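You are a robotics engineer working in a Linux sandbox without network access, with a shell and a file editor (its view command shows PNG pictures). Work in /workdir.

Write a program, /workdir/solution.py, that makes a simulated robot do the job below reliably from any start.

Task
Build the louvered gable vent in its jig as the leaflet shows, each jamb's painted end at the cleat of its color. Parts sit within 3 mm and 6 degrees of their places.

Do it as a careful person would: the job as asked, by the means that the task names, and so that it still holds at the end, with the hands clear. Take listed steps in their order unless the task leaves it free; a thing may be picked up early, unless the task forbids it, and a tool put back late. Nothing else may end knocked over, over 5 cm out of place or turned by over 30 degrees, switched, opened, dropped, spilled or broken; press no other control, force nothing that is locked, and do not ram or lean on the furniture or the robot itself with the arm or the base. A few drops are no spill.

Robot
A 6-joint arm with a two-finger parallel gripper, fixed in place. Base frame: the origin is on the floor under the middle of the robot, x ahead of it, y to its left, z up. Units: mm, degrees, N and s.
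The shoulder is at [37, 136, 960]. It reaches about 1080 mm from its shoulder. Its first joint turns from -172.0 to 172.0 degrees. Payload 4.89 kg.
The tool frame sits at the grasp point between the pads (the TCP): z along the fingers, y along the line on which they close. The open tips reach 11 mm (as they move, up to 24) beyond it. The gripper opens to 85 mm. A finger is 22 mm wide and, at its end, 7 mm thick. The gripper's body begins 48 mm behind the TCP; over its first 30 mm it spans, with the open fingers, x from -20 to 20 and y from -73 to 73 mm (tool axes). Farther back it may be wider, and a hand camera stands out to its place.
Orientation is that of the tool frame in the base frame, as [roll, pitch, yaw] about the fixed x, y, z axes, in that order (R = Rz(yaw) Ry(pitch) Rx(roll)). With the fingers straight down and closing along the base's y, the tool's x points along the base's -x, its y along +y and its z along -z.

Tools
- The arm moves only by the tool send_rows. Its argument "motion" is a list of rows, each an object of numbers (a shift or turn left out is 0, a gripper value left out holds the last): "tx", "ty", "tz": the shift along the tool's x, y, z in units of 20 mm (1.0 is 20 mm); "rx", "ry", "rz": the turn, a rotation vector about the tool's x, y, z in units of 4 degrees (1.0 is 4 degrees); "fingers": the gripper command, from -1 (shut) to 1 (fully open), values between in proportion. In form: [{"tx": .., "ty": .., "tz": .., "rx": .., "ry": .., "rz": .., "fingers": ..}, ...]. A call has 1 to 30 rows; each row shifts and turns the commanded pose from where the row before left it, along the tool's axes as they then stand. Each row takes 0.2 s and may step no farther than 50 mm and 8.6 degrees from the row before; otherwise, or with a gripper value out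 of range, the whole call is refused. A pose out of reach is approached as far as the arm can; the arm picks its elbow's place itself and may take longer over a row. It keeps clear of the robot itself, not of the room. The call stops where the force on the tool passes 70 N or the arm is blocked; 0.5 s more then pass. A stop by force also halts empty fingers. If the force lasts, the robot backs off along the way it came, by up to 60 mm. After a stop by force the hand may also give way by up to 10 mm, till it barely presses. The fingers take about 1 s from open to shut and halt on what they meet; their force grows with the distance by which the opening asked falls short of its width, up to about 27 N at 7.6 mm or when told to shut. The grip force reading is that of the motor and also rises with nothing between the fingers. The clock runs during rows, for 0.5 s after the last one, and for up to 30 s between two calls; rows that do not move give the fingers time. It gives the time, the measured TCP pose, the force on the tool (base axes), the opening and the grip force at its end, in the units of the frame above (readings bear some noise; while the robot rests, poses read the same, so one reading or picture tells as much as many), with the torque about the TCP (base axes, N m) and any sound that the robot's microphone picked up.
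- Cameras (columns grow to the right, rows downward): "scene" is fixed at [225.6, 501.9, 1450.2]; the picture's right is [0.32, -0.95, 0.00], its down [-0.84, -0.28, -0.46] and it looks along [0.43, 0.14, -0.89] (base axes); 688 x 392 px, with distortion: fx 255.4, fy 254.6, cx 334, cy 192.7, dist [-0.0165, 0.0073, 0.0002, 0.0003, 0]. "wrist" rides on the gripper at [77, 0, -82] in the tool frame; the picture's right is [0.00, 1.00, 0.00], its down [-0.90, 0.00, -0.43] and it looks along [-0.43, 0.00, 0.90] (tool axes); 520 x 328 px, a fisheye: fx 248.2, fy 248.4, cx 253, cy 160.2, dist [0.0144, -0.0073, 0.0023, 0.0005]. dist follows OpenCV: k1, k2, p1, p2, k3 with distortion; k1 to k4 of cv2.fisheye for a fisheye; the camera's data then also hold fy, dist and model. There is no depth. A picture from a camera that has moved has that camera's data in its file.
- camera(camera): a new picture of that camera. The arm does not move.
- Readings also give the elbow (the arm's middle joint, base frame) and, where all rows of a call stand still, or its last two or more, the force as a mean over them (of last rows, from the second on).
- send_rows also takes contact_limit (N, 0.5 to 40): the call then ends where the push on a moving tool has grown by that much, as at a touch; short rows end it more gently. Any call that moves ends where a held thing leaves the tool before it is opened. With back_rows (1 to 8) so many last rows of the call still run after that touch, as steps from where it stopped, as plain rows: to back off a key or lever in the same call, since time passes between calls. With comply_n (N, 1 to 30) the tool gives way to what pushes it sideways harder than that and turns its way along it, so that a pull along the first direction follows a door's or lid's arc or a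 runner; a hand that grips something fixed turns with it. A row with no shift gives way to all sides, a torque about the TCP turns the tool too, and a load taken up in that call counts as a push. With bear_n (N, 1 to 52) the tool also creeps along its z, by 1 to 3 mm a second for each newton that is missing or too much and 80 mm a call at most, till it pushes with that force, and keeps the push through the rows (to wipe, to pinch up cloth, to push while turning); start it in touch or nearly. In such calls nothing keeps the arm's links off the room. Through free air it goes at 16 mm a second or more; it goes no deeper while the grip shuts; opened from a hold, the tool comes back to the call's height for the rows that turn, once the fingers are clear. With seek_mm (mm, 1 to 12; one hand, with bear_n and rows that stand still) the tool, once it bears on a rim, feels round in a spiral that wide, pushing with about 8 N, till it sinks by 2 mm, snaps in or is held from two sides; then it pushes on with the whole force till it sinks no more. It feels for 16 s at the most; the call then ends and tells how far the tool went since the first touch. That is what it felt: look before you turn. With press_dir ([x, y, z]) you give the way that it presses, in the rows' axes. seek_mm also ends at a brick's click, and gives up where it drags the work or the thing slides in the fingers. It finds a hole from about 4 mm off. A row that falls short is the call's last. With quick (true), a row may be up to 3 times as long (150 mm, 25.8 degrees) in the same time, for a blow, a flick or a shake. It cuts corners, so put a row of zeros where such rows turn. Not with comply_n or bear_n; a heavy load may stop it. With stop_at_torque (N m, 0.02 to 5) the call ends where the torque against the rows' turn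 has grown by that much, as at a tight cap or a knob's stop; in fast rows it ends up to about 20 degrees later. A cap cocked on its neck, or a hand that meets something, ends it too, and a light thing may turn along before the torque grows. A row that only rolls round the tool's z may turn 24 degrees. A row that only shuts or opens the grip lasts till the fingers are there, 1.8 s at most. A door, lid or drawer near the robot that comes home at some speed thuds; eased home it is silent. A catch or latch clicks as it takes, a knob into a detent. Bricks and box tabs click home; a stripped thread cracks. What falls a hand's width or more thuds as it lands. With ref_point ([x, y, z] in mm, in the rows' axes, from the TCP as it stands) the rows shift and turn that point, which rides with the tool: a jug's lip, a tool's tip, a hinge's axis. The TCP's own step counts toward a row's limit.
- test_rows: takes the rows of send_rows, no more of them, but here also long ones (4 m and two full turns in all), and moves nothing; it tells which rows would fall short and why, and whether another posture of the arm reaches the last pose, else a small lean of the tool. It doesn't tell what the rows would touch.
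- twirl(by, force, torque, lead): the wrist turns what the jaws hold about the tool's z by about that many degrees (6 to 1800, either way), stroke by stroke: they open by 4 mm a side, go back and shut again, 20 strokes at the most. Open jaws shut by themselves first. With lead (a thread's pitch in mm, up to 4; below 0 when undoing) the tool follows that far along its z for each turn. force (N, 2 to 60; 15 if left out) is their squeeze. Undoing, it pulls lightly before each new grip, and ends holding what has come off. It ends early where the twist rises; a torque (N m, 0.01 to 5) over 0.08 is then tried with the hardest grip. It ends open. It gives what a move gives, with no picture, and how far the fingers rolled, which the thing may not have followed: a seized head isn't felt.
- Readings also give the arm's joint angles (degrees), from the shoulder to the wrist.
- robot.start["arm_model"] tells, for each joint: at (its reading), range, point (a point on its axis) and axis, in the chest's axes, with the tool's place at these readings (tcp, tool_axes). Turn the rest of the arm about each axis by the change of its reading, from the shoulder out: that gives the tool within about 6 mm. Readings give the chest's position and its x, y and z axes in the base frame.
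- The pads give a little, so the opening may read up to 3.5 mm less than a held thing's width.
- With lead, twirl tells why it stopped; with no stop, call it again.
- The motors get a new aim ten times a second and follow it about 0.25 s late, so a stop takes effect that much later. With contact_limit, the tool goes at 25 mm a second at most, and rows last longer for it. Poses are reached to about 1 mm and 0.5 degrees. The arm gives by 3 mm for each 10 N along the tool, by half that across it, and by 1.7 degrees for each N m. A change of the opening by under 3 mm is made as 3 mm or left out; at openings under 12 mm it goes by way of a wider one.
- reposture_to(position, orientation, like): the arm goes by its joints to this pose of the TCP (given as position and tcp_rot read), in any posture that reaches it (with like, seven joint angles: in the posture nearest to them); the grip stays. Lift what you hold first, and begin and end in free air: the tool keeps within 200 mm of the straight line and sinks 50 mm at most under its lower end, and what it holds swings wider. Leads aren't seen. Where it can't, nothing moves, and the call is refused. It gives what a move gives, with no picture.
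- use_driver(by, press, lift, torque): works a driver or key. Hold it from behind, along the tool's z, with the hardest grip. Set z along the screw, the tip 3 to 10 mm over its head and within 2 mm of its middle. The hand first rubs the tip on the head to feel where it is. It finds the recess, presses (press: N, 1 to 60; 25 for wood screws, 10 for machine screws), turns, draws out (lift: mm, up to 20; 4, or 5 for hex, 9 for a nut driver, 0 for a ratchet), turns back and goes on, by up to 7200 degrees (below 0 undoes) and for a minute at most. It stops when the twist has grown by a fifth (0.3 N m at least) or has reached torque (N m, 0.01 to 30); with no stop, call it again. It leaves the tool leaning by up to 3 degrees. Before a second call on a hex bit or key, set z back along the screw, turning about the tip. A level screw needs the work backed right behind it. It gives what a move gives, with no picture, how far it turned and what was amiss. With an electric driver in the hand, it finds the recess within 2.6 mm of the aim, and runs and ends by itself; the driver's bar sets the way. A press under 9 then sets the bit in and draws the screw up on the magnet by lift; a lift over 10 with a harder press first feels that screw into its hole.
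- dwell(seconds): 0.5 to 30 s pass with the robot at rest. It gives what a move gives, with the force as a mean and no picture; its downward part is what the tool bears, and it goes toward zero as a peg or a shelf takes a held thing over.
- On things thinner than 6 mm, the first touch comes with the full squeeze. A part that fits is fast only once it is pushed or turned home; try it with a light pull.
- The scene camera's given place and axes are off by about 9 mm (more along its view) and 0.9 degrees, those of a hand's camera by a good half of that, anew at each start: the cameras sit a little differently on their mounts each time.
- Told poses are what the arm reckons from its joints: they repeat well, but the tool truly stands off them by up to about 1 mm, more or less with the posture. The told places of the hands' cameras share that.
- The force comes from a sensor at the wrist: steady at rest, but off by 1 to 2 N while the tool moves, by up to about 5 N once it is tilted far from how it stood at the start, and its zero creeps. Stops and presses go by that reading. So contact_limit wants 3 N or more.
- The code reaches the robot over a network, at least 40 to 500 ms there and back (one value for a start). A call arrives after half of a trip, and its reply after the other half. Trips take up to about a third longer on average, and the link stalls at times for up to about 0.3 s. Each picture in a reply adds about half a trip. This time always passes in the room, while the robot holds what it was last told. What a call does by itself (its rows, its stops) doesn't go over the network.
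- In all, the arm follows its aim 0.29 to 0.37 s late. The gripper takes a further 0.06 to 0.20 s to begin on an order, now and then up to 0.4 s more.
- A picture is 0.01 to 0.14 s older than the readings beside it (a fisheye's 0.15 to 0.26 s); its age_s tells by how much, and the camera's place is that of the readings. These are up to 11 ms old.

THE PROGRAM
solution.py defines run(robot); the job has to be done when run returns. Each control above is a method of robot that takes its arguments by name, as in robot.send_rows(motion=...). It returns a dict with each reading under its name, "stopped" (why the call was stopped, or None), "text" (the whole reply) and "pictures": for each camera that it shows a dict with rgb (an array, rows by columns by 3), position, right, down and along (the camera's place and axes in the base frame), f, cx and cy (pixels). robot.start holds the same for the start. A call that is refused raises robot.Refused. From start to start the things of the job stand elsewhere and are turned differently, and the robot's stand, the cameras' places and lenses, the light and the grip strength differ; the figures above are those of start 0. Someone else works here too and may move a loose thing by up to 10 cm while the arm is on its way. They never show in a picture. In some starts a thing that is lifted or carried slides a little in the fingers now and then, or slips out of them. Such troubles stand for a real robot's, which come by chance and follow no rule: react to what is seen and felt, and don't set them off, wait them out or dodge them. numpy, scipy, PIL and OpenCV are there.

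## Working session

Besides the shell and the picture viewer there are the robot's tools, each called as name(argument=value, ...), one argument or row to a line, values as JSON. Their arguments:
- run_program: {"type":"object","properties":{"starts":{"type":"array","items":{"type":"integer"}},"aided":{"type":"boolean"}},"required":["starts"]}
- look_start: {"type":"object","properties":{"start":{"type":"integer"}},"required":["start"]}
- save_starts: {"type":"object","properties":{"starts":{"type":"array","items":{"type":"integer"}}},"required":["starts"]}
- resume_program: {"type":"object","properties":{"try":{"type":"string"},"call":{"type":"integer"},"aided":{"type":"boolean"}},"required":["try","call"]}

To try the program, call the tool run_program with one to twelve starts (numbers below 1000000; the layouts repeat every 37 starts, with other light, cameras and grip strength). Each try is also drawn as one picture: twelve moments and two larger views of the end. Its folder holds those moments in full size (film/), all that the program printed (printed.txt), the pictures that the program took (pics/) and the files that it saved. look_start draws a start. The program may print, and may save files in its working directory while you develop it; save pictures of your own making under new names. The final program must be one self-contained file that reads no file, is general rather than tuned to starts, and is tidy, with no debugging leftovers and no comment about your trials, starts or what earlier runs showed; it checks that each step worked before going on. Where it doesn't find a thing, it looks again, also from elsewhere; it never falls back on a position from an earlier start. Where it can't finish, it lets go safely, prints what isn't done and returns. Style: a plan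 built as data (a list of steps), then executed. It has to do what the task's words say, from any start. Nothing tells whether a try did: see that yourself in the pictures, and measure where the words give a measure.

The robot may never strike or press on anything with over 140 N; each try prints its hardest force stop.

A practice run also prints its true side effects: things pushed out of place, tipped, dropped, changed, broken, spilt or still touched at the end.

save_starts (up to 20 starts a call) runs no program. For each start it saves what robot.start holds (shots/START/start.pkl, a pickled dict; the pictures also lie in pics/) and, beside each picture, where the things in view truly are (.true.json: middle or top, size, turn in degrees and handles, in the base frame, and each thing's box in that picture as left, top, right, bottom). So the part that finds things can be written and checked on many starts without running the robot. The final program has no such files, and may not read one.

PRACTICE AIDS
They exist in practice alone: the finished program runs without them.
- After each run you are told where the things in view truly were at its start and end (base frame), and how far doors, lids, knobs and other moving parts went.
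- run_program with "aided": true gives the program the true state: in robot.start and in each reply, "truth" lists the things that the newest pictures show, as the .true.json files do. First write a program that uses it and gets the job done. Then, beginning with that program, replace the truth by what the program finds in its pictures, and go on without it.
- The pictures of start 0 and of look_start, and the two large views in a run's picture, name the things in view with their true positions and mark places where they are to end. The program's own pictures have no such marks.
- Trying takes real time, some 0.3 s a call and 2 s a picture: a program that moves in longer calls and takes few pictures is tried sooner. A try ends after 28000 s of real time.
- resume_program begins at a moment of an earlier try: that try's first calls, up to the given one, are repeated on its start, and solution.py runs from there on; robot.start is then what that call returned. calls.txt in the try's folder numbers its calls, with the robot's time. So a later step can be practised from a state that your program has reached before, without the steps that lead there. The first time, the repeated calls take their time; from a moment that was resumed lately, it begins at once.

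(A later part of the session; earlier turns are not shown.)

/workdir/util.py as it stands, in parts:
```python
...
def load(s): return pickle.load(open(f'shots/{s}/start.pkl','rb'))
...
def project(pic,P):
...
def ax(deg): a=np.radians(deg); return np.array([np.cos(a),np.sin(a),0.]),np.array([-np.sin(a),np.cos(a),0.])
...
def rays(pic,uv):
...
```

View /workdir/v/a.png

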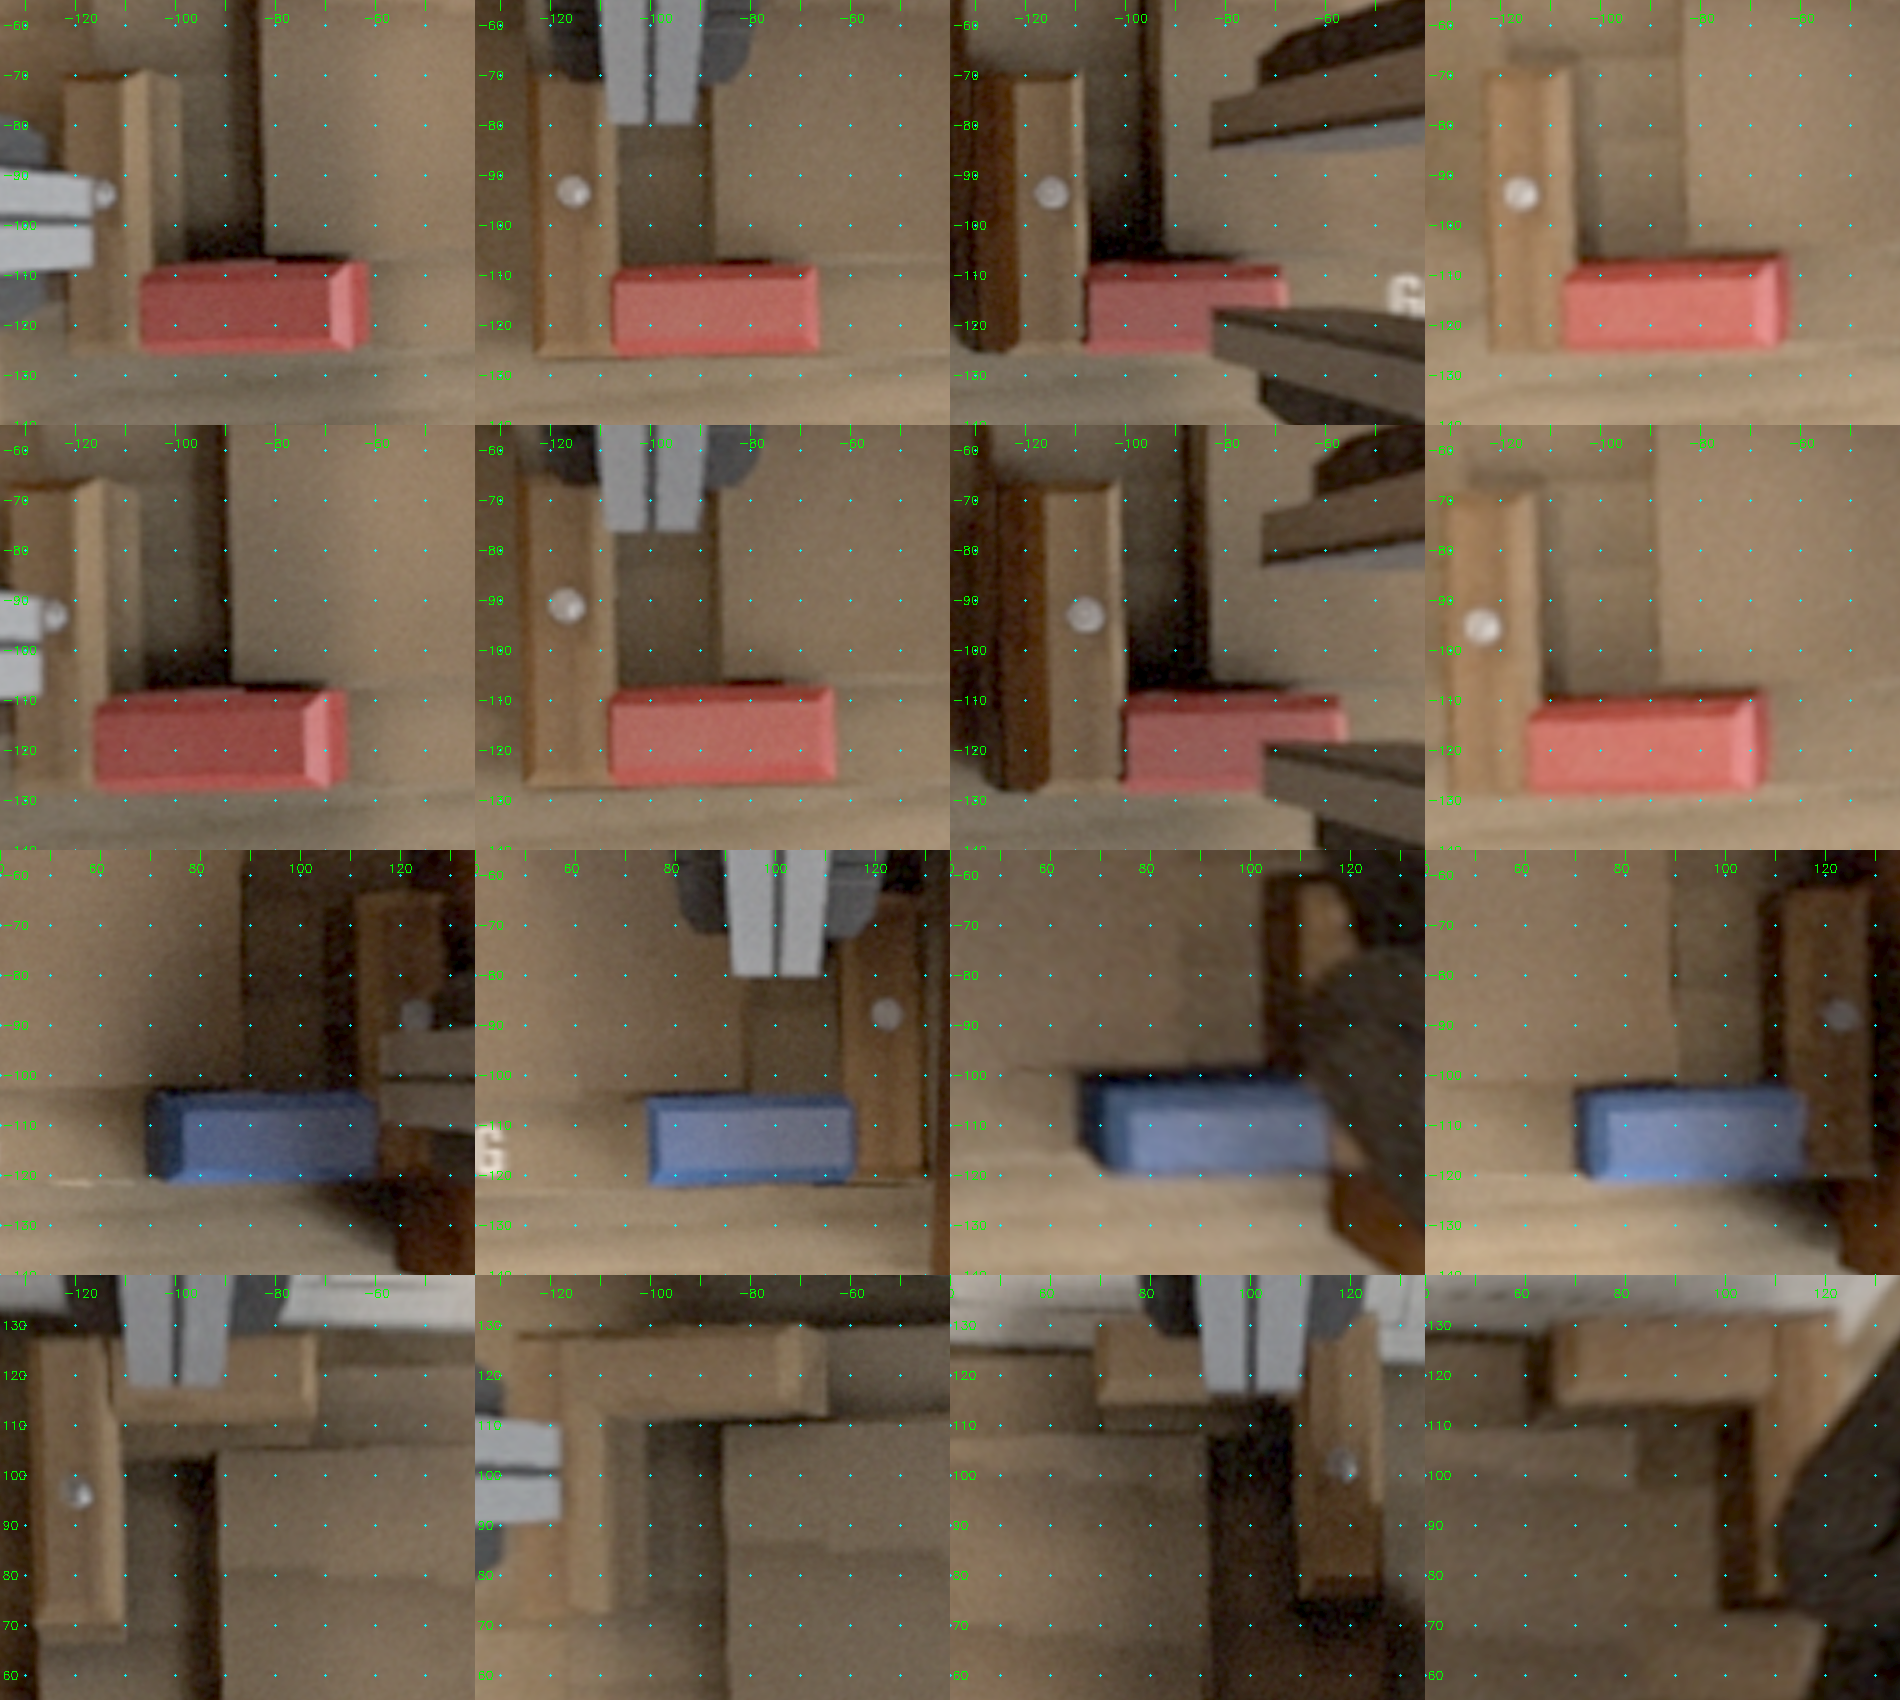

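```bash
cd /workdir; cat > jigs.py <<'E'
from util import *
out={}
for s in range(37):
    p=load(s)['pictures']['scene']; a=p['rgb'].astype(float)+6
    red=(a[...,0]/a[...,1]>1.9)&(a[...,1]/a[...,2]<1.2)&(a[...,0]>50); blue=(a[...,2]/a[...,0]>1.35)&(a[...,2]>35)
    def blobs(m):
        n,l,st,c=cv2.connectedComponentsWithStats(m.astype(np.uint8)); o=[]
        for i in range(1,n):
            if st[i,4]>8:
                r=rays(p,c[i]); P=p['position']+r*(764-p['position'][2])/r[2]; o.append(P)
        return o
    best=None
    for r in blobs(red):
        for b in blobs(blue):
            d=np.linalg.norm(r-b)
            if abs(d-181)<18:
                q=(r+b)/2+np.linspace(-35,35,30)[:,None]*(b-r)/d-Z*12; ey=np.cross(Z,(b-r)/d)
                val=lambda o:np.mean([a[int(min(391,max(0,v))),int(min(687,max(0,u)))].min() for u,v in project(p,q+ey*o)+.5])
                sc=max(val(o) for o in (-3,0,3))/max(val(15),val(-15))
                if best is None or sc>best[0]: best=(sc,(r+b)/2+ey*120,np.degrees(np.arctan2(*(b-r)[1::-1])))
    if best:
        c=best[1]; az=np.degrees(np.arctan2(c[1],c[0]-60)); out[s]=(c[0],c[1],best[2])
        print(s,round(best[0],2),c[:2].round(),round(best[2]),'dist',round(np.hypot(c[0]-60,c[1])),'y axis - radial',round((best[2]+90-az+180)%360-180))
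    else: print(s,None)
json.dump(out,open('jigs.json','w'))
E
python3 jigs.py
```

```text
0 1.92 [525. 577.] -41 dist 741 y axis - radial -2
1 1.8 [439. 552.] -42 dist 669 y axis - radial -8
2 1.86 [605. 499.] -45 dist 739 y axis - radial 2
3 1.77 [427. 544.] -44 dist 656 y axis - radial -10
4 1.75 [484. 553.] -39 dist 696 y axis - radial -2
5 1.76 [537. 510.] -46 dist 698 y axis - radial -3
6 1.68 [542. 502.] -43 dist 696 y axis - radial 0
7 1.78 [473. 626.] -46 dist 749 y axis - radial -13
8 1.79 [492. 534.] -44 dist 687 y axis - radial -5
9 1.76 [591. 423.] -48 dist 679 y axis - radial 3
10 1.86 [659. 538.] -51 dist 805 y axis - radial -3
11 1.83 [529. 512.] -52 dist 695 y axis - radial -10
12 1.7 [418. 597.] -43 dist 697 y axis - radial -12
13 1.81 [433. 527.] -40 dist 646 y axis - radial -5
14 1.83 [480. 492.] -45 dist 646 y axis - radial -5
15 1.8 [649. 512.] -49 dist 780 y axis - radial 0
16 1.9 [428. 670.] -41 dist 764 y axis - radial -12
17 1.76 [543. 396.] -50 dist 624 y axis - radial 1
18 1.68 [588. 526.] -46 dist 745 y axis - radial -1
19 1.81 [479. 543.] -43 dist 686 y axis - radial -6
20 1.88 [446. 648.] -38 dist 754 y axis - radial -8
21 1.85 [486. 595.] -39 dist 732 y axis - radial -3
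22 1.87 [388. 615.] -39 dist 697 y axis - radial -11
23 1.49 [ 585. -376.] -136 dist 646 y axis - radial -10
24 1.9 [486. 557.] -42 dist 701 y axis - radial -5
25 2.0 [619. 498.] -50 dist 748 y axis - radial -2
26 1.85 [505. 548.] -42 dist 706 y axis - radial -2
27 1.84 [450. 630.] -39 dist 741 y axis - radial -7
28 1.83 [510. 581.] -45 dist 735 y axis - radial -8
29 1.83 [511. 523.] -40 dist 691 y axis - radial 1
30 1.73 [491. 583.] -49 dist 725 y axis - radial -13
31 1.83 [549. 618.] -43 dist 788 y axis - radial -4
32 1.79 [469. 643.] -40 dist 762 y axis - radial -8
33 1.93 [614. 618.] -40 dist 830 y axis - radial 2
34 1.7 [ 543. -349.] -138 dist 596 y axis - radial -12
35 1.73 [637. 558.] -46 dist 803 y axis - radial -1
36 1.71 [522. 484.] -46 dist 669 y axis - radial -2
```

```bash
cd /workdir; cat > reach.py <<'E'
from util import *
def stretch(p,z,side=1):
    W=p-242*z-[60,0,960]; rho=np.hypot(W[0],W[1]); t=np.arctan2(W[1],W[0])-side*np.arcsin(134/rho)
    n=np.array([-np.sin(t),np.cos(t),0]); e=np.cross(z,n); e/=np.linalg.norm(e)
    return min(np.linalg.norm(W-side*134*n-100*e),np.linalg.norm(W-side*134*n+100*e))
if __name__=='__main__':
  J=json.load(open('jigs.json'))
  for s,(x,y,yaw) in sorted(J.items(),key=lambda kv:-np.hypot(kv[1][0]-60,kv[1][1]))[:22:2]:
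    ex,ey=ax(yaw); O=np.array([x,y,752.]); line=f'{s:>2} {np.hypot(x-60,y):.0f} '
    for k in (72,36,0):
        a=np.radians(35); u=ey*np.sin(a)+Z*np.cos(a); line+=' | '
        for phi in (0,30,45,60,70):
            best=[]
            for sg in (1,-1):
              for off in (-40,0,40):
                f=np.radians(phi)*sg; z=-u*np.cos(f)+ex*np.sin(f)
                pad=O+ey*k+Z*56+u*(52-14)+ex*off   # pad tip centre region
                best.append((stretch(pad-z*10,z),sg,off))
            b=min(best); line+=f'{b[0]:.0f}{"+" if b[1]>0 else "-"}{b[2]:<3} '
    print(line)
E
python3 reach.py
```

```text
33 830  | 988--40 964+40  943+40  918+40  901+40   | 952--40 928+40  907+40  882+40  865+40   | 916--40 892+40  871+40  847+40  830+40  
35 803  | 961-0   941+40  923+40  901+40  886+40   | 925-0   905+40  887+40  865+40  851+40   | 889-0   869+40  851+40  830+40  816+40  
15 780  | 938-0   918+40  900+40  878+40  863+40   | 902-0   882+40  864+40  842+40  828+40   | 866-0   846+40  828+40  807+40  793+40  
32 762  | 915-40  894--40 872--40 850--40 838--40  | 880-40  858--40 837--40 815--40 802--40  | 844-40  822--40 801--40 779--40 767--40 
 7 749  | 897-40  870-0   845--40 819--40 804--40  | 862-40  834-0   809--40 783--40 768--40  | 826-40  798-0   773--40 747--40 732--40 
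18 745  | 903-0   884+40  867+40  846+40  832+40   | 867-0   848+40  831+40  810+40  797+40   | 832-0   812+40  795+40  775+40  762+40  
27 741  | 895-40  875--40 855--40 834--40 822--40  | 860-40  839--40 819--40 798--40 787--40  | 824-40  803--40 783--40 763--40 752--40 
28 735  | 889-40  868--40 847--40 826--40 814--40  | 853-40  832--40 811--40 790--40 779--40  | 817-40  796--40 775--40 755--40 743--40 
30 725  | 874-40  847-0   823--40 797--40 783--40  | 838-40  811-0   787--40 762--40 747--40  | 803-40  775-0   751--40 726--40 712--40 
24 701  | 857-40  839--40 821--40 803--40 792--40  | 821-40  803--40 786--40 767--40 757--40  | 785-40  767--40 750--40 732--40 722--40 
22 697  | 849-40  825--40 802--40 779--40 766--40  | 813-40  789--40 766--40 743--40 731--40  | 777-40  753--40 730--40 707--40 695--40 
```

```bash
cd /workdir; cat > reach2.py <<'E'
from reach import *
M=[]
for s in range(40):
    d=load(s); p=d['pictures']['wrist']; R=Rot.from_euler('xyz',d['tcp_rot'],degrees=True).as_matrix()
    M.append([*R.T@(p['position']-d['position']),*Rot.from_matrix(R.T@np.stack([p['right'],p['down'],p['along']],1)).as_euler('xyz',degrees=True)])
print(np.mean(M,0).round(2),np.std(M,0).round(2))
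for s in range(37):
    T=json.load(open(f'shots/{s}/pics/000_scene.true.json'))['things']
    for t in T:
        if not any(k in t['name'] for k in('rail','louver','jamb')): continue
        ex,ey=ax(t['yaw']+(90 if 'jamb' in t['name'] else 0)); top=np.array([*t['centre'][:2],t['foot_top_z'][1]+20]); o=[]
        for phi,offs in ((0,(-20,20)),(25,(-30,30)),(45,(-40,40)),(45,(-75,75)),(60,(-75,75))):
            b=[]
            for sg in(1,-1):
                for off in offs:
                    f=np.radians(phi)*sg; z=-Z*np.cos(f)+ex*np.sin(f); b.append(stretch(top+ex*off-Z*12-z*10,z))
            o.append(round(min(b)))
        if o[1]>805: print(s,t['name'],'stand' if t['foot_top_z'][0]>743 else 'table',o)
E
python3 reach2.py
```

```text
[ 7.778e+01 -0.000e+00 -8.182e+01 -2.547e+01 -1.000e-02  8.999e+01] [0.31 0.18 0.17 0.06 0.05 0.05]
0 thick frame rail table [860, 824, 810, 805, 807]
2 blue tipped jamb table [820, 821, 825, 820, 826]
2 thick frame rail table [895, 853, 835, 828, 830]
10 thick frame rail table [872, 873, 879, 874, 881]
15 blue tipped jamb table [811, 810, 814, 809, 814]
20 thick frame rail table [844, 842, 843, 841, 845]
20 thick frame rail table [866, 828, 811, 805, 808]
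21 thick frame rail table [869, 866, 866, 865, 868]
26 thick frame rail stand [846, 833, 831, 833, 835]
32 thick frame rail stand [826, 826, 829, 825, 830]
33 louver slat stand [842, 809, 796, 792, 794]
33 thick frame rail stand [930, 900, 888, 884, 886]
35 thick frame rail table [953, 900, 869, 858, 850]
```

```bash
mkdir -p /workdir/src; cd /workdir; cat > src/a_base.py <<'E'
"""Builds the louvered gable vent in its jig.

Every part has an edge model that is fitted to pictures of the wrist camera, on the bench, in the
hand and in the jig. Lengths are in mm, angles in degrees, poses are 4 x 4 matrices.
"""
import itertools

import cv2
import numpy as np
from scipy.spatial import ConvexHull
from scipy.spatial.transform import Rotation

X, Y, Z = np.eye(3)


class Trouble(Exception):
    """A step did not go as planned."""


# ---------------------------------------------------------------- poses

def pose(shift=(0, 0, 0), turn=(0, 0, 0)):
    """The pose with this origin and this rotation vector."""
    t = np.eye(4)
    t[:3, :3] = Rotation.from_rotvec(np.radians(np.asarray(turn, float))).as_matrix()
    t[:3, 3] = shift
    return t


def turned(axis, angle):
    return pose(turn=axis * angle)


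def inverse(t):
    return np.linalg.inv(t)


def carry(t, points):
    return np.asarray(points, float) @ t[:3, :3].T + t[:3, 3]


def gap_between(a, b):
    """Shift and rotation vector from pose a to pose b, in a's axes."""
    d = inverse(a) @ b
    return d[:3, 3], np.degrees(Rotation.from_matrix(d[:3, :3]).as_rotvec())


def blend(a, b, share):
    shift, turn = gap_between(a, b)
    return a @ pose(shift * share, turn * share)


def heading(t):
    return np.degrees(np.arctan2(t[1, 0], t[0, 0]))


def norm(v):
    return np.linalg.norm(v, axis=-1)


def unit(v):
    return v / np.maximum(norm(v), 1e-9)[..., None]


def wrapped(angle, period=360.0):
    return (angle + period / 2) % period - period / 2


def sin(angle):
    return np.sin(np.radians(angle))


def cos(angle):
    return np.cos(np.radians(angle))


def tan(angle):
    return np.tan(np.radians(angle))


# ---------------------------------------------------------------- shapes

def block(xs, ys, zs):
    return np.array(list(itertools.product(xs, ys, zs)), float)


def chamfered(xs, ys, zs, chamfer):
    inset = np.array([chamfer, -chamfer])
    return np.vstack([block(xs, ys, (zs[0], zs[1] - chamfer)),
                      block(np.sort(xs) + inset, np.sort(ys) + inset, zs[1:])])


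def ring(centre, radius, sides=8):
    angles = np.arange(sides + 1) * 360 / sides
    points = np.asarray(centre) + radius * np.stack([cos(angles), sin(angles), 0 * angles], 1)
    return list(zip(points[:-1], points[1:]))


def faces_of(solid):
    """The planes (outward normal, offset) that bound a convex solid."""
    planes = ConvexHull(solid).equations
    return planes[np.unique(planes.round(3) + 0.0, axis=0, return_index=True)[1]]


class Shape:
    """Convex solids and the short pieces of line that show on them: creases and marks."""

    PIECE = 12.0

    def __init__(self, solids, marks=(), plain=()):
        self.corners = np.vstack(list(solids) + list(plain))
        self.radius = norm(self.corners).max()
        hulls = [faces_of(s) for s in list(solids) + list(plain)]
        most = max(len(h) for h in hulls)
        self.planes = np.array([h[np.arange(most) % len(h)] for h in hulls])
        pieces = [p for mark in marks for p in self.split(*mark)]
        for solid, hull in zip(solids, hulls):
            on = np.abs(solid @ hull[:, :3].T + hull[:, 3]) < 1e-4
            for i, j in itertools.combinations(range(len(hull)), 2):
                ends = solid[on[:, i] & on[:, j]]
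                if len(ends) >= 2:
                    pieces += [p for p in self.split(ends[0], ends[-1]) if self.is_crease(*p)]
        self.pieces = np.array(pieces).reshape(-1, 2, 3)

    def split(self, a, b):
        points = np.linspace(a, b, int(np.ceil(norm(np.subtract(b, a)) / self.PIECE)) + 1)
        return list(zip(points[:-1], points[1:]))

    def holds(self, points, margin=0.0):
        depth = np.einsum('nk,spk->nsp', points, self.planes[..., :3]) + self.planes[..., 3]
        return (depth < margin).all(2).any(1)

    def is_crease(self, a, b):
        u, v = np.linalg.svd((b - a)[None])[2][1:]
        angles = np.arange(24)[:, None] * 15 + 7
        inside = self.holds((a + b) / 2 + 0.2 * (cos(angles) * u + sin(angles) * v))
        return 0 < inside.sum() < 24 and (inside == np.roll(inside, 12)).any()

    def hides(self, eye, points):
        """Which points (in the shape's axes) it hides from the eye."""
        rays = points - eye
        height = self.planes[..., :3] @ eye + self.planes[..., 3] + 0.02
        rate = np.einsum('nk,spk->nsp', rays, self.planes[..., :3])
        rate[np.abs(rate) < 1e-9] = 1e-9
        cut = -height / rate
        enter = np.where(rate < 0, cut, 0).max(2)
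        leave = np.where(rate > 0, cut, 1).min(2)
        return ((leave - enter) * norm(rays)[:, None] > 0.3).any(1)


# Parts: x along the length, y across, z up, the origin in the middle.
JAMB_SIZE = np.array([220.0, 18.0, 56.0])
RAIL_SIZE = np.array([201.0, 15.0, 50.0])
SLAT_SIZE = np.array([201.0, 8.0, 52.0])
FRAME_SIZE = np.array([248.0, 234.0, 15.0])
FRAME_BARS = (36.0, 30.0)      # widths of the drilled bars and of the plain ones
JAMB_X = 101.0                 # a jamb's middle from the jig's
RAIL_Y, RAIL_GROOVE = 92.0, 17.0
MOUTHS_Y, MOUTH = (-36.0, 0.0, 36.0, 72.0), 11.6
LOUVER = 35.0                  # the slats' lean from upright, away from the painted ends
GROOVE_FLOOR = 6.0
DOWEL_Y, DOWEL_OUT = 60.0, 4.5
JIG_BOARD, STAND_BOARD = 12.0, 6.0


def bar_shape(size):
    return Shape([block(*[(-s / 2, s / 2) for s in size])])


def jamb_shape(side):
    """A jamb with its painted end at -x and its grooves towards side * y."""
    end, half, top = JAMB_SIZE / 2
    floor = GROOVE_FLOOR - top
    run = (top - floor) * tan(LOUVER)
    walls = [(x, x) for x in (-end, -RAIL_Y - RAIL_GROOVE / 2, -RAIL_Y + RAIL_GROOVE / 2)]
    walls += [(y + s * MOUTH / 2 - run, y + s * MOUTH / 2) for y in MOUTHS_Y for s in (-1, 1)]
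    walls += [(x, x) for x in (RAIL_Y - RAIL_GROOVE / 2, RAIL_Y + RAIL_GROOVE / 2, end)]
    front = (0, side * half)
    teeth = [np.vstack([block((a[0], b[0]), front, [floor]), block((a[1], b[1]), front, [top])])
             for a, b in zip(walls[::2], walls[1::2])]
    body = [block((-end, end), (0, -side * half), (-top, top)), block((-end, end), front, (-top, floor))]
    paint, back = walls[1][0], -side * half
    marks = [((paint, 0, top), (paint, back, top)), ((paint, back, top), (paint, back, -top))]
    dowels = [block((-2.6, 2.6), (-2.6, 2.6), (0, 10)) + (s * DOWEL_Y, -side * DOWEL_OUT, top) for s in (-1, 1)]
    return Shape(body + teeth, marks, dowels)


def frame_shape():
    x, y, z = FRAME_SIZE / 2
    inner_x, inner_y = x - FRAME_BARS[0], y - FRAME_BARS[1]
    bars = [block((s * inner_x, s * x), (-y, y), (-z, z)) for s in (-1, 1)]
    bars += [block((-inner_x, inner_x), (s * inner_y, s * y), (-z, z)) for s in (-1, 1)]
    holes = block((-1, 1), (-1, 1), [1]) * (JAMB_X + DOWEL_OUT, DOWEL_Y, z)
    return Shape(bars, [piece for hole in holes for piece in ring(hole, 3.6)])


def jig_shape():
    """The jig: x from the red cleat to the blue one, y away from them, the origin on its board."""
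    solids = [block((-129, 129), (-129, 129), (-JIG_BOARD, 0)), chamfered((-91, 91), (-111, 111), (0, 6), 2)]
    marks = []
    for sx, sy in itertools.product((-1, 1), repeat=2):
        solids += [chamfered((sx * 111, sx * 129), (sy * 71, sy * 129), (0, 16), 3),
                   chamfered((sx * 69, sx * 113), (sy * 111, sy * 129), (0, 16), 3)]
        marks += ring((sx * 119, sy * 95, 16.5), 3.2)
    return Shape(solids, marks)


def finger_reach(opening):
    """How far the finger tips stand out beyond the TCP."""
    return 24 - 57 * (1 - np.sqrt(1 - ((opening / 2 - 5) / 59) ** 2))


def hand_shape(opening):
    """The fingers and their links, somewhat larger than life, in the tool's axes."""
    half, tip = opening / 2, finger_reach(opening)
    solids = []
    for s in (-1, 1):
        solids += [np.vstack([block((-12, 12), (s * (half - 1), s * (half + 9)), [tip + 1.5]),
                              block((-12, 12), (s * (half - 1), s * (half + 16)), [tip - 14, tip - 45])]),
                   np.vstack([block((-21, 21), (s * (half - 1), s * (half + 28)), [tip - 39]),
                              block((-21, 21), (0, s * 78), [-85])])]
    return Shape([], plain=solids)


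SHAPES = {'red jamb': jamb_shape(-1), 'blue jamb': jamb_shape(1), 'rail': bar_shape(RAIL_SIZE),
          'slat': bar_shape(SLAT_SIZE), 'frame': frame_shape(), 'jig': jig_shape()}


class Thing:
    """A thing of some kind at a pose."""

    def __init__(self, kind, at):
        self.kind, self.at, self.shape = kind, at, SHAPES[kind]
E
cat > src/b_vision.py <<'E'


# ---------------------------------------------------------------- pictures

class Picture:
    """One picture. `mount` is the camera's true pose in its told one."""

    def __init__(self, data, mount, tool=None, opening=None):
        self.data, self.mount, self.tool = data, mount, tool
        self.rgb = cv2.GaussianBlur(data['rgb'].astype(np.float32), (0, 0), 0.6)
        self.fisheye = data.get('model') == 'fisheye'
        self.told = pose(data['position'])
        self.told[:3, :3] = Rotation.from_matrix(np.stack([data[k] for k in ('right', 'down', 'along')], 1)).as_matrix()
        self.hand = None if tool is None else hand_shape(opening)

    @property
    def camera(self):
        return self.told @ self.mount

    @property
    def eye(self):
        return self.camera[:3, 3]

    def lens(self, points):
        """Pixels of points given in the camera's axes."""
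        x, y, z = np.moveaxis(points, -1, 0)
        k = self.data['dist']
        if self.fisheye:
            r = np.hypot(x, y) + 1e-9
            t = np.arctan2(r, z)
            scale = t * (1 + t * t * (k[0] + t * t * (k[1] + t * t * (k[2] + t * t * k[3])))) / r
            u, v = x * scale, y * scale
        else:
            a, b = (np.clip(c / np.maximum(z, 1e-3), -3, 3) for c in (x, y))
            r2 = a * a + b * b
            scale = 1 + r2 * (k[0] + r2 * (k[1] + r2 * k[4]))
            u = a * scale + 2 * k[2] * a * b + k[3] * (r2 + 2 * a * a)
            v = b * scale + 2 * k[3] * a * b + k[2] * (r2 + 2 * b * b)
        return np.stack([self.data['cx'] + self.data['f'] * u, self.data['cy'] + self.data['fy'] * v], -1)

    def pixels(self, points):
        return self.lens(carry(inverse(self.camera), points))

    def shows(self, pixels, border=4):
        rows, columns = self.rgb.shape[:2]
        u, v = np.moveaxis(pixels, -1, 0)
        inside = (u > border) & (u < columns - 1 - border) & (v > border) & (v < rows - 1 - border)
        if self.fisheye:
            inside &= np.hypot(u - self.data['cx'], v - self.data['cy']) < 1.04 * self.data['f'] - border
        return inside

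    def sample(self, pixels, image=None):
        flat = pixels.reshape(-1, pixels.shape[-2], 2).astype(np.float32)
        out = cv2.remap(self.rgb if image is None else image, flat[..., 0], flat[..., 1], cv2.INTER_LINEAR,
                        borderMode=cv2.BORDER_REPLICATE)
        return out.reshape(pixels.shape[:-1] + out.shape[2:])

    def visible(self, points, things):
        """Which points lie in the picture and are hidden neither by the hand nor by the things."""
        seen = self.shows(self.pixels(points))
        screens = [(t.shape, t.at) for t in things] + ([(self.hand, self.tool)] if self.hand else [])
        for shape, at in screens:
            if seen.any():
                back = inverse(at)
                seen[seen] = ~shape.hides(carry(back, self.eye), carry(back, points[seen]))
        return seen


class Edges:
    """The visible pieces of a thing in a picture, and the colour steps found across each of them."""

    STEP = 0.5

    def __init__(self, picture, thing, others, reach):
        self.picture, self.thing = picture, thing
        pieces = thing.shape.pieces
        along = np.linspace(0.12, 0.88, 8)[:, None]
        points = carry(thing.at, pieces[:, :1] + along * (pieces[:, 1:] - pieces[:, :1]))
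        screens = [thing] + [t for t in others if t is not thing]
        seen = picture.visible(points[:, [0, -1]].reshape(-1, 3), screens).reshape(-1, 2).all(1)
        pixels = picture.pixels(points)
        seen &= norm(pixels[:, -1] - pixels[:, 0]) > 1.0
        pixels, self.index = pixels[seen], np.flatnonzero(seen)
        self.middle = pieces[seen].mean(1)
        self.count = len(pixels)
        if not self.count:
            return
        chord = pixels[:, -1] - pixels[:, 0]
        self.normal = unit(chord)[:, ::-1] * (1, -1)
        self.origin = picture.pixels(carry(thing.at, self.middle))
        across = np.arange(-reach - 1, reach + 1.01, self.STEP)
        spots = pixels[:, :, None] + across[:, None] * self.normal[:, None, None]
        profile = picture.sample(spots).mean(1)
        slope = norm(profile[:, 2:] - profile[:, :-2]) / (norm(profile[:, 1:-1]) + 60)
        left, peak, right = slope[:, :-2], slope[:, 1:-1], slope[:, 2:]
        self.strength = np.where((peak > left) & (peak >= right) & picture.shows(spots[:, 4, 2:-2], 1), peak, 0)
        bend = np.minimum(left - 2 * peak + right, -1e-9)
        self.offset = across[2:-2] + self.STEP * np.clip((left - right) / (2 * bend), -0.5, 0.5)
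        self.weight = np.minimum(norm(chord) / 8, 1) * np.where(self.crowded(chord), 0.15, 1)

    def crowded(self, chord):
        """Which pieces have a parallel neighbour too near to be told from it."""
        apart = self.origin[None] - self.origin[:, None]
        across = np.abs(np.einsum('ijk,ik->ij', apart, self.normal))
        along = np.abs(np.einsum('ijk,ik->ij', apart, unit(chord)))
        parallel = np.abs(self.normal @ self.normal.T) > 0.95
        return (parallel & (across > 0.2) & (across < 2.5) & (along < 0.6 * norm(chord)[:, None])).any(1)

    def match(self, spread):
        """For each piece: how far off the likeliest step lies (pixels), and its strength."""
        now = ((self.picture.pixels(carry(self.thing.at, self.middle)) - self.origin) * self.normal).sum(1)
        off = self.offset - now[:, None]
        best = (self.strength * np.exp(-0.5 * (off / spread) ** 2)).argmax(1)
        rows = np.arange(self.count)
        return off[rows, best], self.strength[rows, best]

    def slopes(self):
        """How the pieces move across the picture with the thing's pose and with the camera's."""
        to_camera = inverse(self.picture.camera) @ self.thing.at
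        points = carry(to_camera, self.middle)
        lens = self.picture.lens
        rate = np.stack([((lens(points + 0.05 * e) - lens(points - 0.05 * e)) * self.normal).sum(1) * 10
                         for e in np.eye(3)], 1)
        own = rate @ to_camera[:3, :3]
        return (np.hstack([own, np.radians(np.cross(self.middle, own))]),
                -np.hstack([rate, np.radians(np.cross(points, rate))]))


def fit(pictures, groups, others=(), reach=6.0, mount_slack=None, jitter=None):
    """Moves things till their edges lie on those of the pictures.

    A group is (things, slack): they move as one, and slack holds the likely error of the first
    one's pose along and about its own axes. A thing may be in several groups. With mount_slack the
    camera's mount is fitted too, with jitter a small error of each picture's pose.
    Returns the share of each thing's visible edges that was found, and their number.
    """
    things = list(dict.fromkeys(t for members, _ in groups for t in members))
    slacks = [slack for _, slack in groups]
    slacks += [mount_slack] * (mount_slack is not None) + [jitter] * (len(pictures) if jitter is not None else 0)
    stiffness = 1 / np.maximum(np.concatenate(slacks), 1e-4) ** 2
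    moved = np.zeros(len(stiffness))
    told = [p.told for p in pictures]
    screens = list(dict.fromkeys([*things, *others]))
    for window, spreads in ((reach, reach * np.array([0.7, 0.5, 0.35, 0.25])), (3.0, (1.2, 1.0, 0.8, 0.8))):
        edges = [e for e in (Edges(p, t, screens, window) for p in pictures for t in things) if e.count]
        for spread in spreads:
            normal, pull = np.diag(stiffness), -stiffness * moved
            for e in edges:
                off, strength = e.match(spread)
                weight = e.weight * strength ** 2 / (strength ** 2 + 0.04 ** 2) / (1 + (off / (0.5 * spread)) ** 2)
                of_thing, of_camera = e.slopes()
                rows = np.zeros((e.count, len(moved)))
                for k, (members, _) in enumerate(groups):
                    if e.thing in members:
                        local = inverse(members[0].at) @ e.thing.at
                        push = of_thing[:, :3] @ local[:3, :3].T
                        twist = of_thing[:, 3:] @ local[:3, :3].T + np.radians(np.cross(local[:3, 3], push))
                        rows[:, 6 * k:6 * k + 6] = np.hstack([push, twist])
                k = 6 * len(groups)
                if mount_slack is not None:
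                    rows[:, k:k + 6] = of_camera
                    k += 6
                if jitter is not None:
                    k += 6 * pictures.index(e.picture)
                    rows[:, k:k + 6] = of_camera
                weighted = rows.T * weight / (0.5 * spread) ** 2
                normal += weighted @ rows
                pull += weighted @ off
            step = np.linalg.solve(normal, pull)
            moved += step
            steps = iter(pose(s[:3], s[3:]) for s in step.reshape(-1, 6))
            for members, _ in groups:
                change = members[0].at @ next(steps) @ inverse(members[0].at)
                for thing in members:
                    thing.at = change @ thing.at
            if mount_slack is not None:
                pictures[0].mount[:] = pictures[0].mount @ next(steps)
            for picture, change in zip(pictures, steps):
                picture.told = picture.told @ change
    found = {t: [0.0, 0.0] for t in things}
    for e in edges:
        off, strength = e.match(0.8)
        found[e.thing][0] += (e.weight * (np.abs(off) < 0.9) * np.minimum(strength / 0.04, 1)).sum()
        found[e.thing][1] += e.weight.sum()
    fit.edges = edges; fit.moved = moved; fit.cov = np.linalg.inv(normal); fit.told = [p.told for p in pictures]  # DEV
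    for picture, was in zip(pictures, told):
        picture.told = was
    return {t: (hit / max(total, 1e-9), total) for t, (hit, total) in found.items()}
E
cat > dev.py <<'E'
import glob, pickle, json, time, sys
exec(''.join(open(f).read() for f in sorted(glob.glob('/workdir/src/*.py'))))
from PIL import Image
np.set_printoptions(precision=2,suppress=True,linewidth=180)
def save(a,n): Image.fromarray(a).save(n)
def toolof(r):
    t=pose(r['position']); t[:3,:3]=Rotation.from_euler('xyz',r['tcp_rot'],degrees=True).as_matrix(); return t
def overlay(p,things,k=3,g=.7,steps=True):
    im=cv2.resize((255*(p.data['rgb']/255.)**g).astype(np.uint8),None,fx=k,fy=k,interpolation=cv2.INTER_CUBIC)
    for t in things:
        e=Edges(p,t,things,3)
        if not e.count: continue
        off,st=e.match(.8)
        for i,o,s,w in zip(e.index,off,st,e.weight):
            a,b=t.shape.pieces[i]; uv=(p.pixels(carry(t.at,[a*.7+b*.3,a*.3+b*.7]))+.5)*k-.5
            cv2.line(im,*[tuple((u*16).astype(int)) for u in uv],(0,255,0) if abs(o)<.9 and s>.02 else (255,0,255),1,cv2.LINE_AA,4)
    return im
def from_truth(t,dz=0):
    n=t['name']; c=np.array(t['centre'],float); z0=t['foot_top_z'][0]
    if 'jamb' in n: return Thing(n.split()[0]+' jamb',pose((*c[:2],z0+28),Z*(t['yaw']+90)))
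    k={'louver slat':'slat','thick frame rail':'rail','face frame':'frame'}.get(n)
    if k: return Thing(k,pose((*c[:2],z0+{'slat':26,'rail':25,'frame':7.5}[k]),Z*t['yaw']))
E
cat > t1.py <<'E'
from dev import *
h=np.load('runs/006_start0/shots.pkl.h.npy'); mount=pose(h[:3],h[3:])
S=pickle.load(open('runs/006_start0/shots.pkl','rb'))
P=[Picture(s['pictures']['wrist'],mount,toolof(s['read']),s['read']['finger_gap']) for s in S]
print(np.mean([np.r_[gap_between(p.tool,p.told)] for p in P],0),np.std([np.r_[gap_between(p.tool,p.told)] for p in P],0))
T=[t for t in map(from_truth,json.load(open('shots/0/pics/000_scene.true.json'))['things']) if t]
T.append(Thing('jig',pose((520.3,580.1,752),Z*-40.6)))
print([len(t.shape.pieces) for t in T])
for it in range(2):
    t0=time.time()
    q=fit(P,[([t],[5,5,5,.5,.5,2]) for t in T],reach=4,mount_slack=[5,5,5,1,1,1],jitter=[.4,.4,.4,.07,.07,.07])
    print(time.time()-t0,np.r_[gap_between(np.eye(4),mount)])
for t in T: print(t.kind,t.at[:3,3],round(heading(t.at),2),np.degrees(t.at[:2,2]),np.array(q[t]))
print(fit.moved.reshape(-1,6)[len(T)+1:].std(0))
for p,t in zip(P,fit.told): p.told=t
save(np.vstack([np.hstack([overlay(P[i],T,2) for i in r]) for r in ((0,4),(8,17))]),'v/a.png')
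pickle.dump(([(t.kind,t.at) for t in T],mount,fit.told),open('t1.pkl','wb'))
E
python3 t1.py
```

```text
[ 77.83  -0.04 -81.85 -20.   -19.97  88.33] [0.21 0.27 0.26 0.08 0.1  0.07]
[287, 287, 92, 92, 92, 92, 96, 96, 328, 664]
1.1235499382019043 [1.32 1.82 3.32 0.01 0.17 0.47]
1.0608489513397217 [1.3  1.9  3.29 0.04 0.17 0.47]
red jamb [370.98 702.28 768.15] 49.78 [-0.25  0.13] [  0.82 797.02]
blue jamb [603.14 450.82 768.19] -134.31 [-0.59  0.56] [  0.81 623.82]
slat [677.47 278.27 771.59] -48.46 [-0.38 -0.57] [  0.78 171.48]
slat [711.76 308.82 771.29] -48.37 [ 0.01 -0.61] [  0.85 133.29]
slat [745.9  338.97 772.62] -48.76 [-0.33  0.18] [  0.81 108.56]
slat [780.64 369.27 772.23] -48.76 [-0.71 -0.3 ] [ 0.83 81.14]
rail [815.35 399.57 770.03] -48.77 [-0.43 -0.76] [ 0.81 89.47]
rail [867.25 542.51 764.9 ] -35.12 [0.23 0.06] [  0.77 147.04]
frame [234.09 775.72 748.3 ] -130.92 [-0.14 -0.14] [  0.56 821.78]
jig [520.45 580.75 751.67] -40.7 [0.16 0.17] [   0.67 1931.46]
[0.31 0.18 0.33 0.05 0.05 0.03]
```

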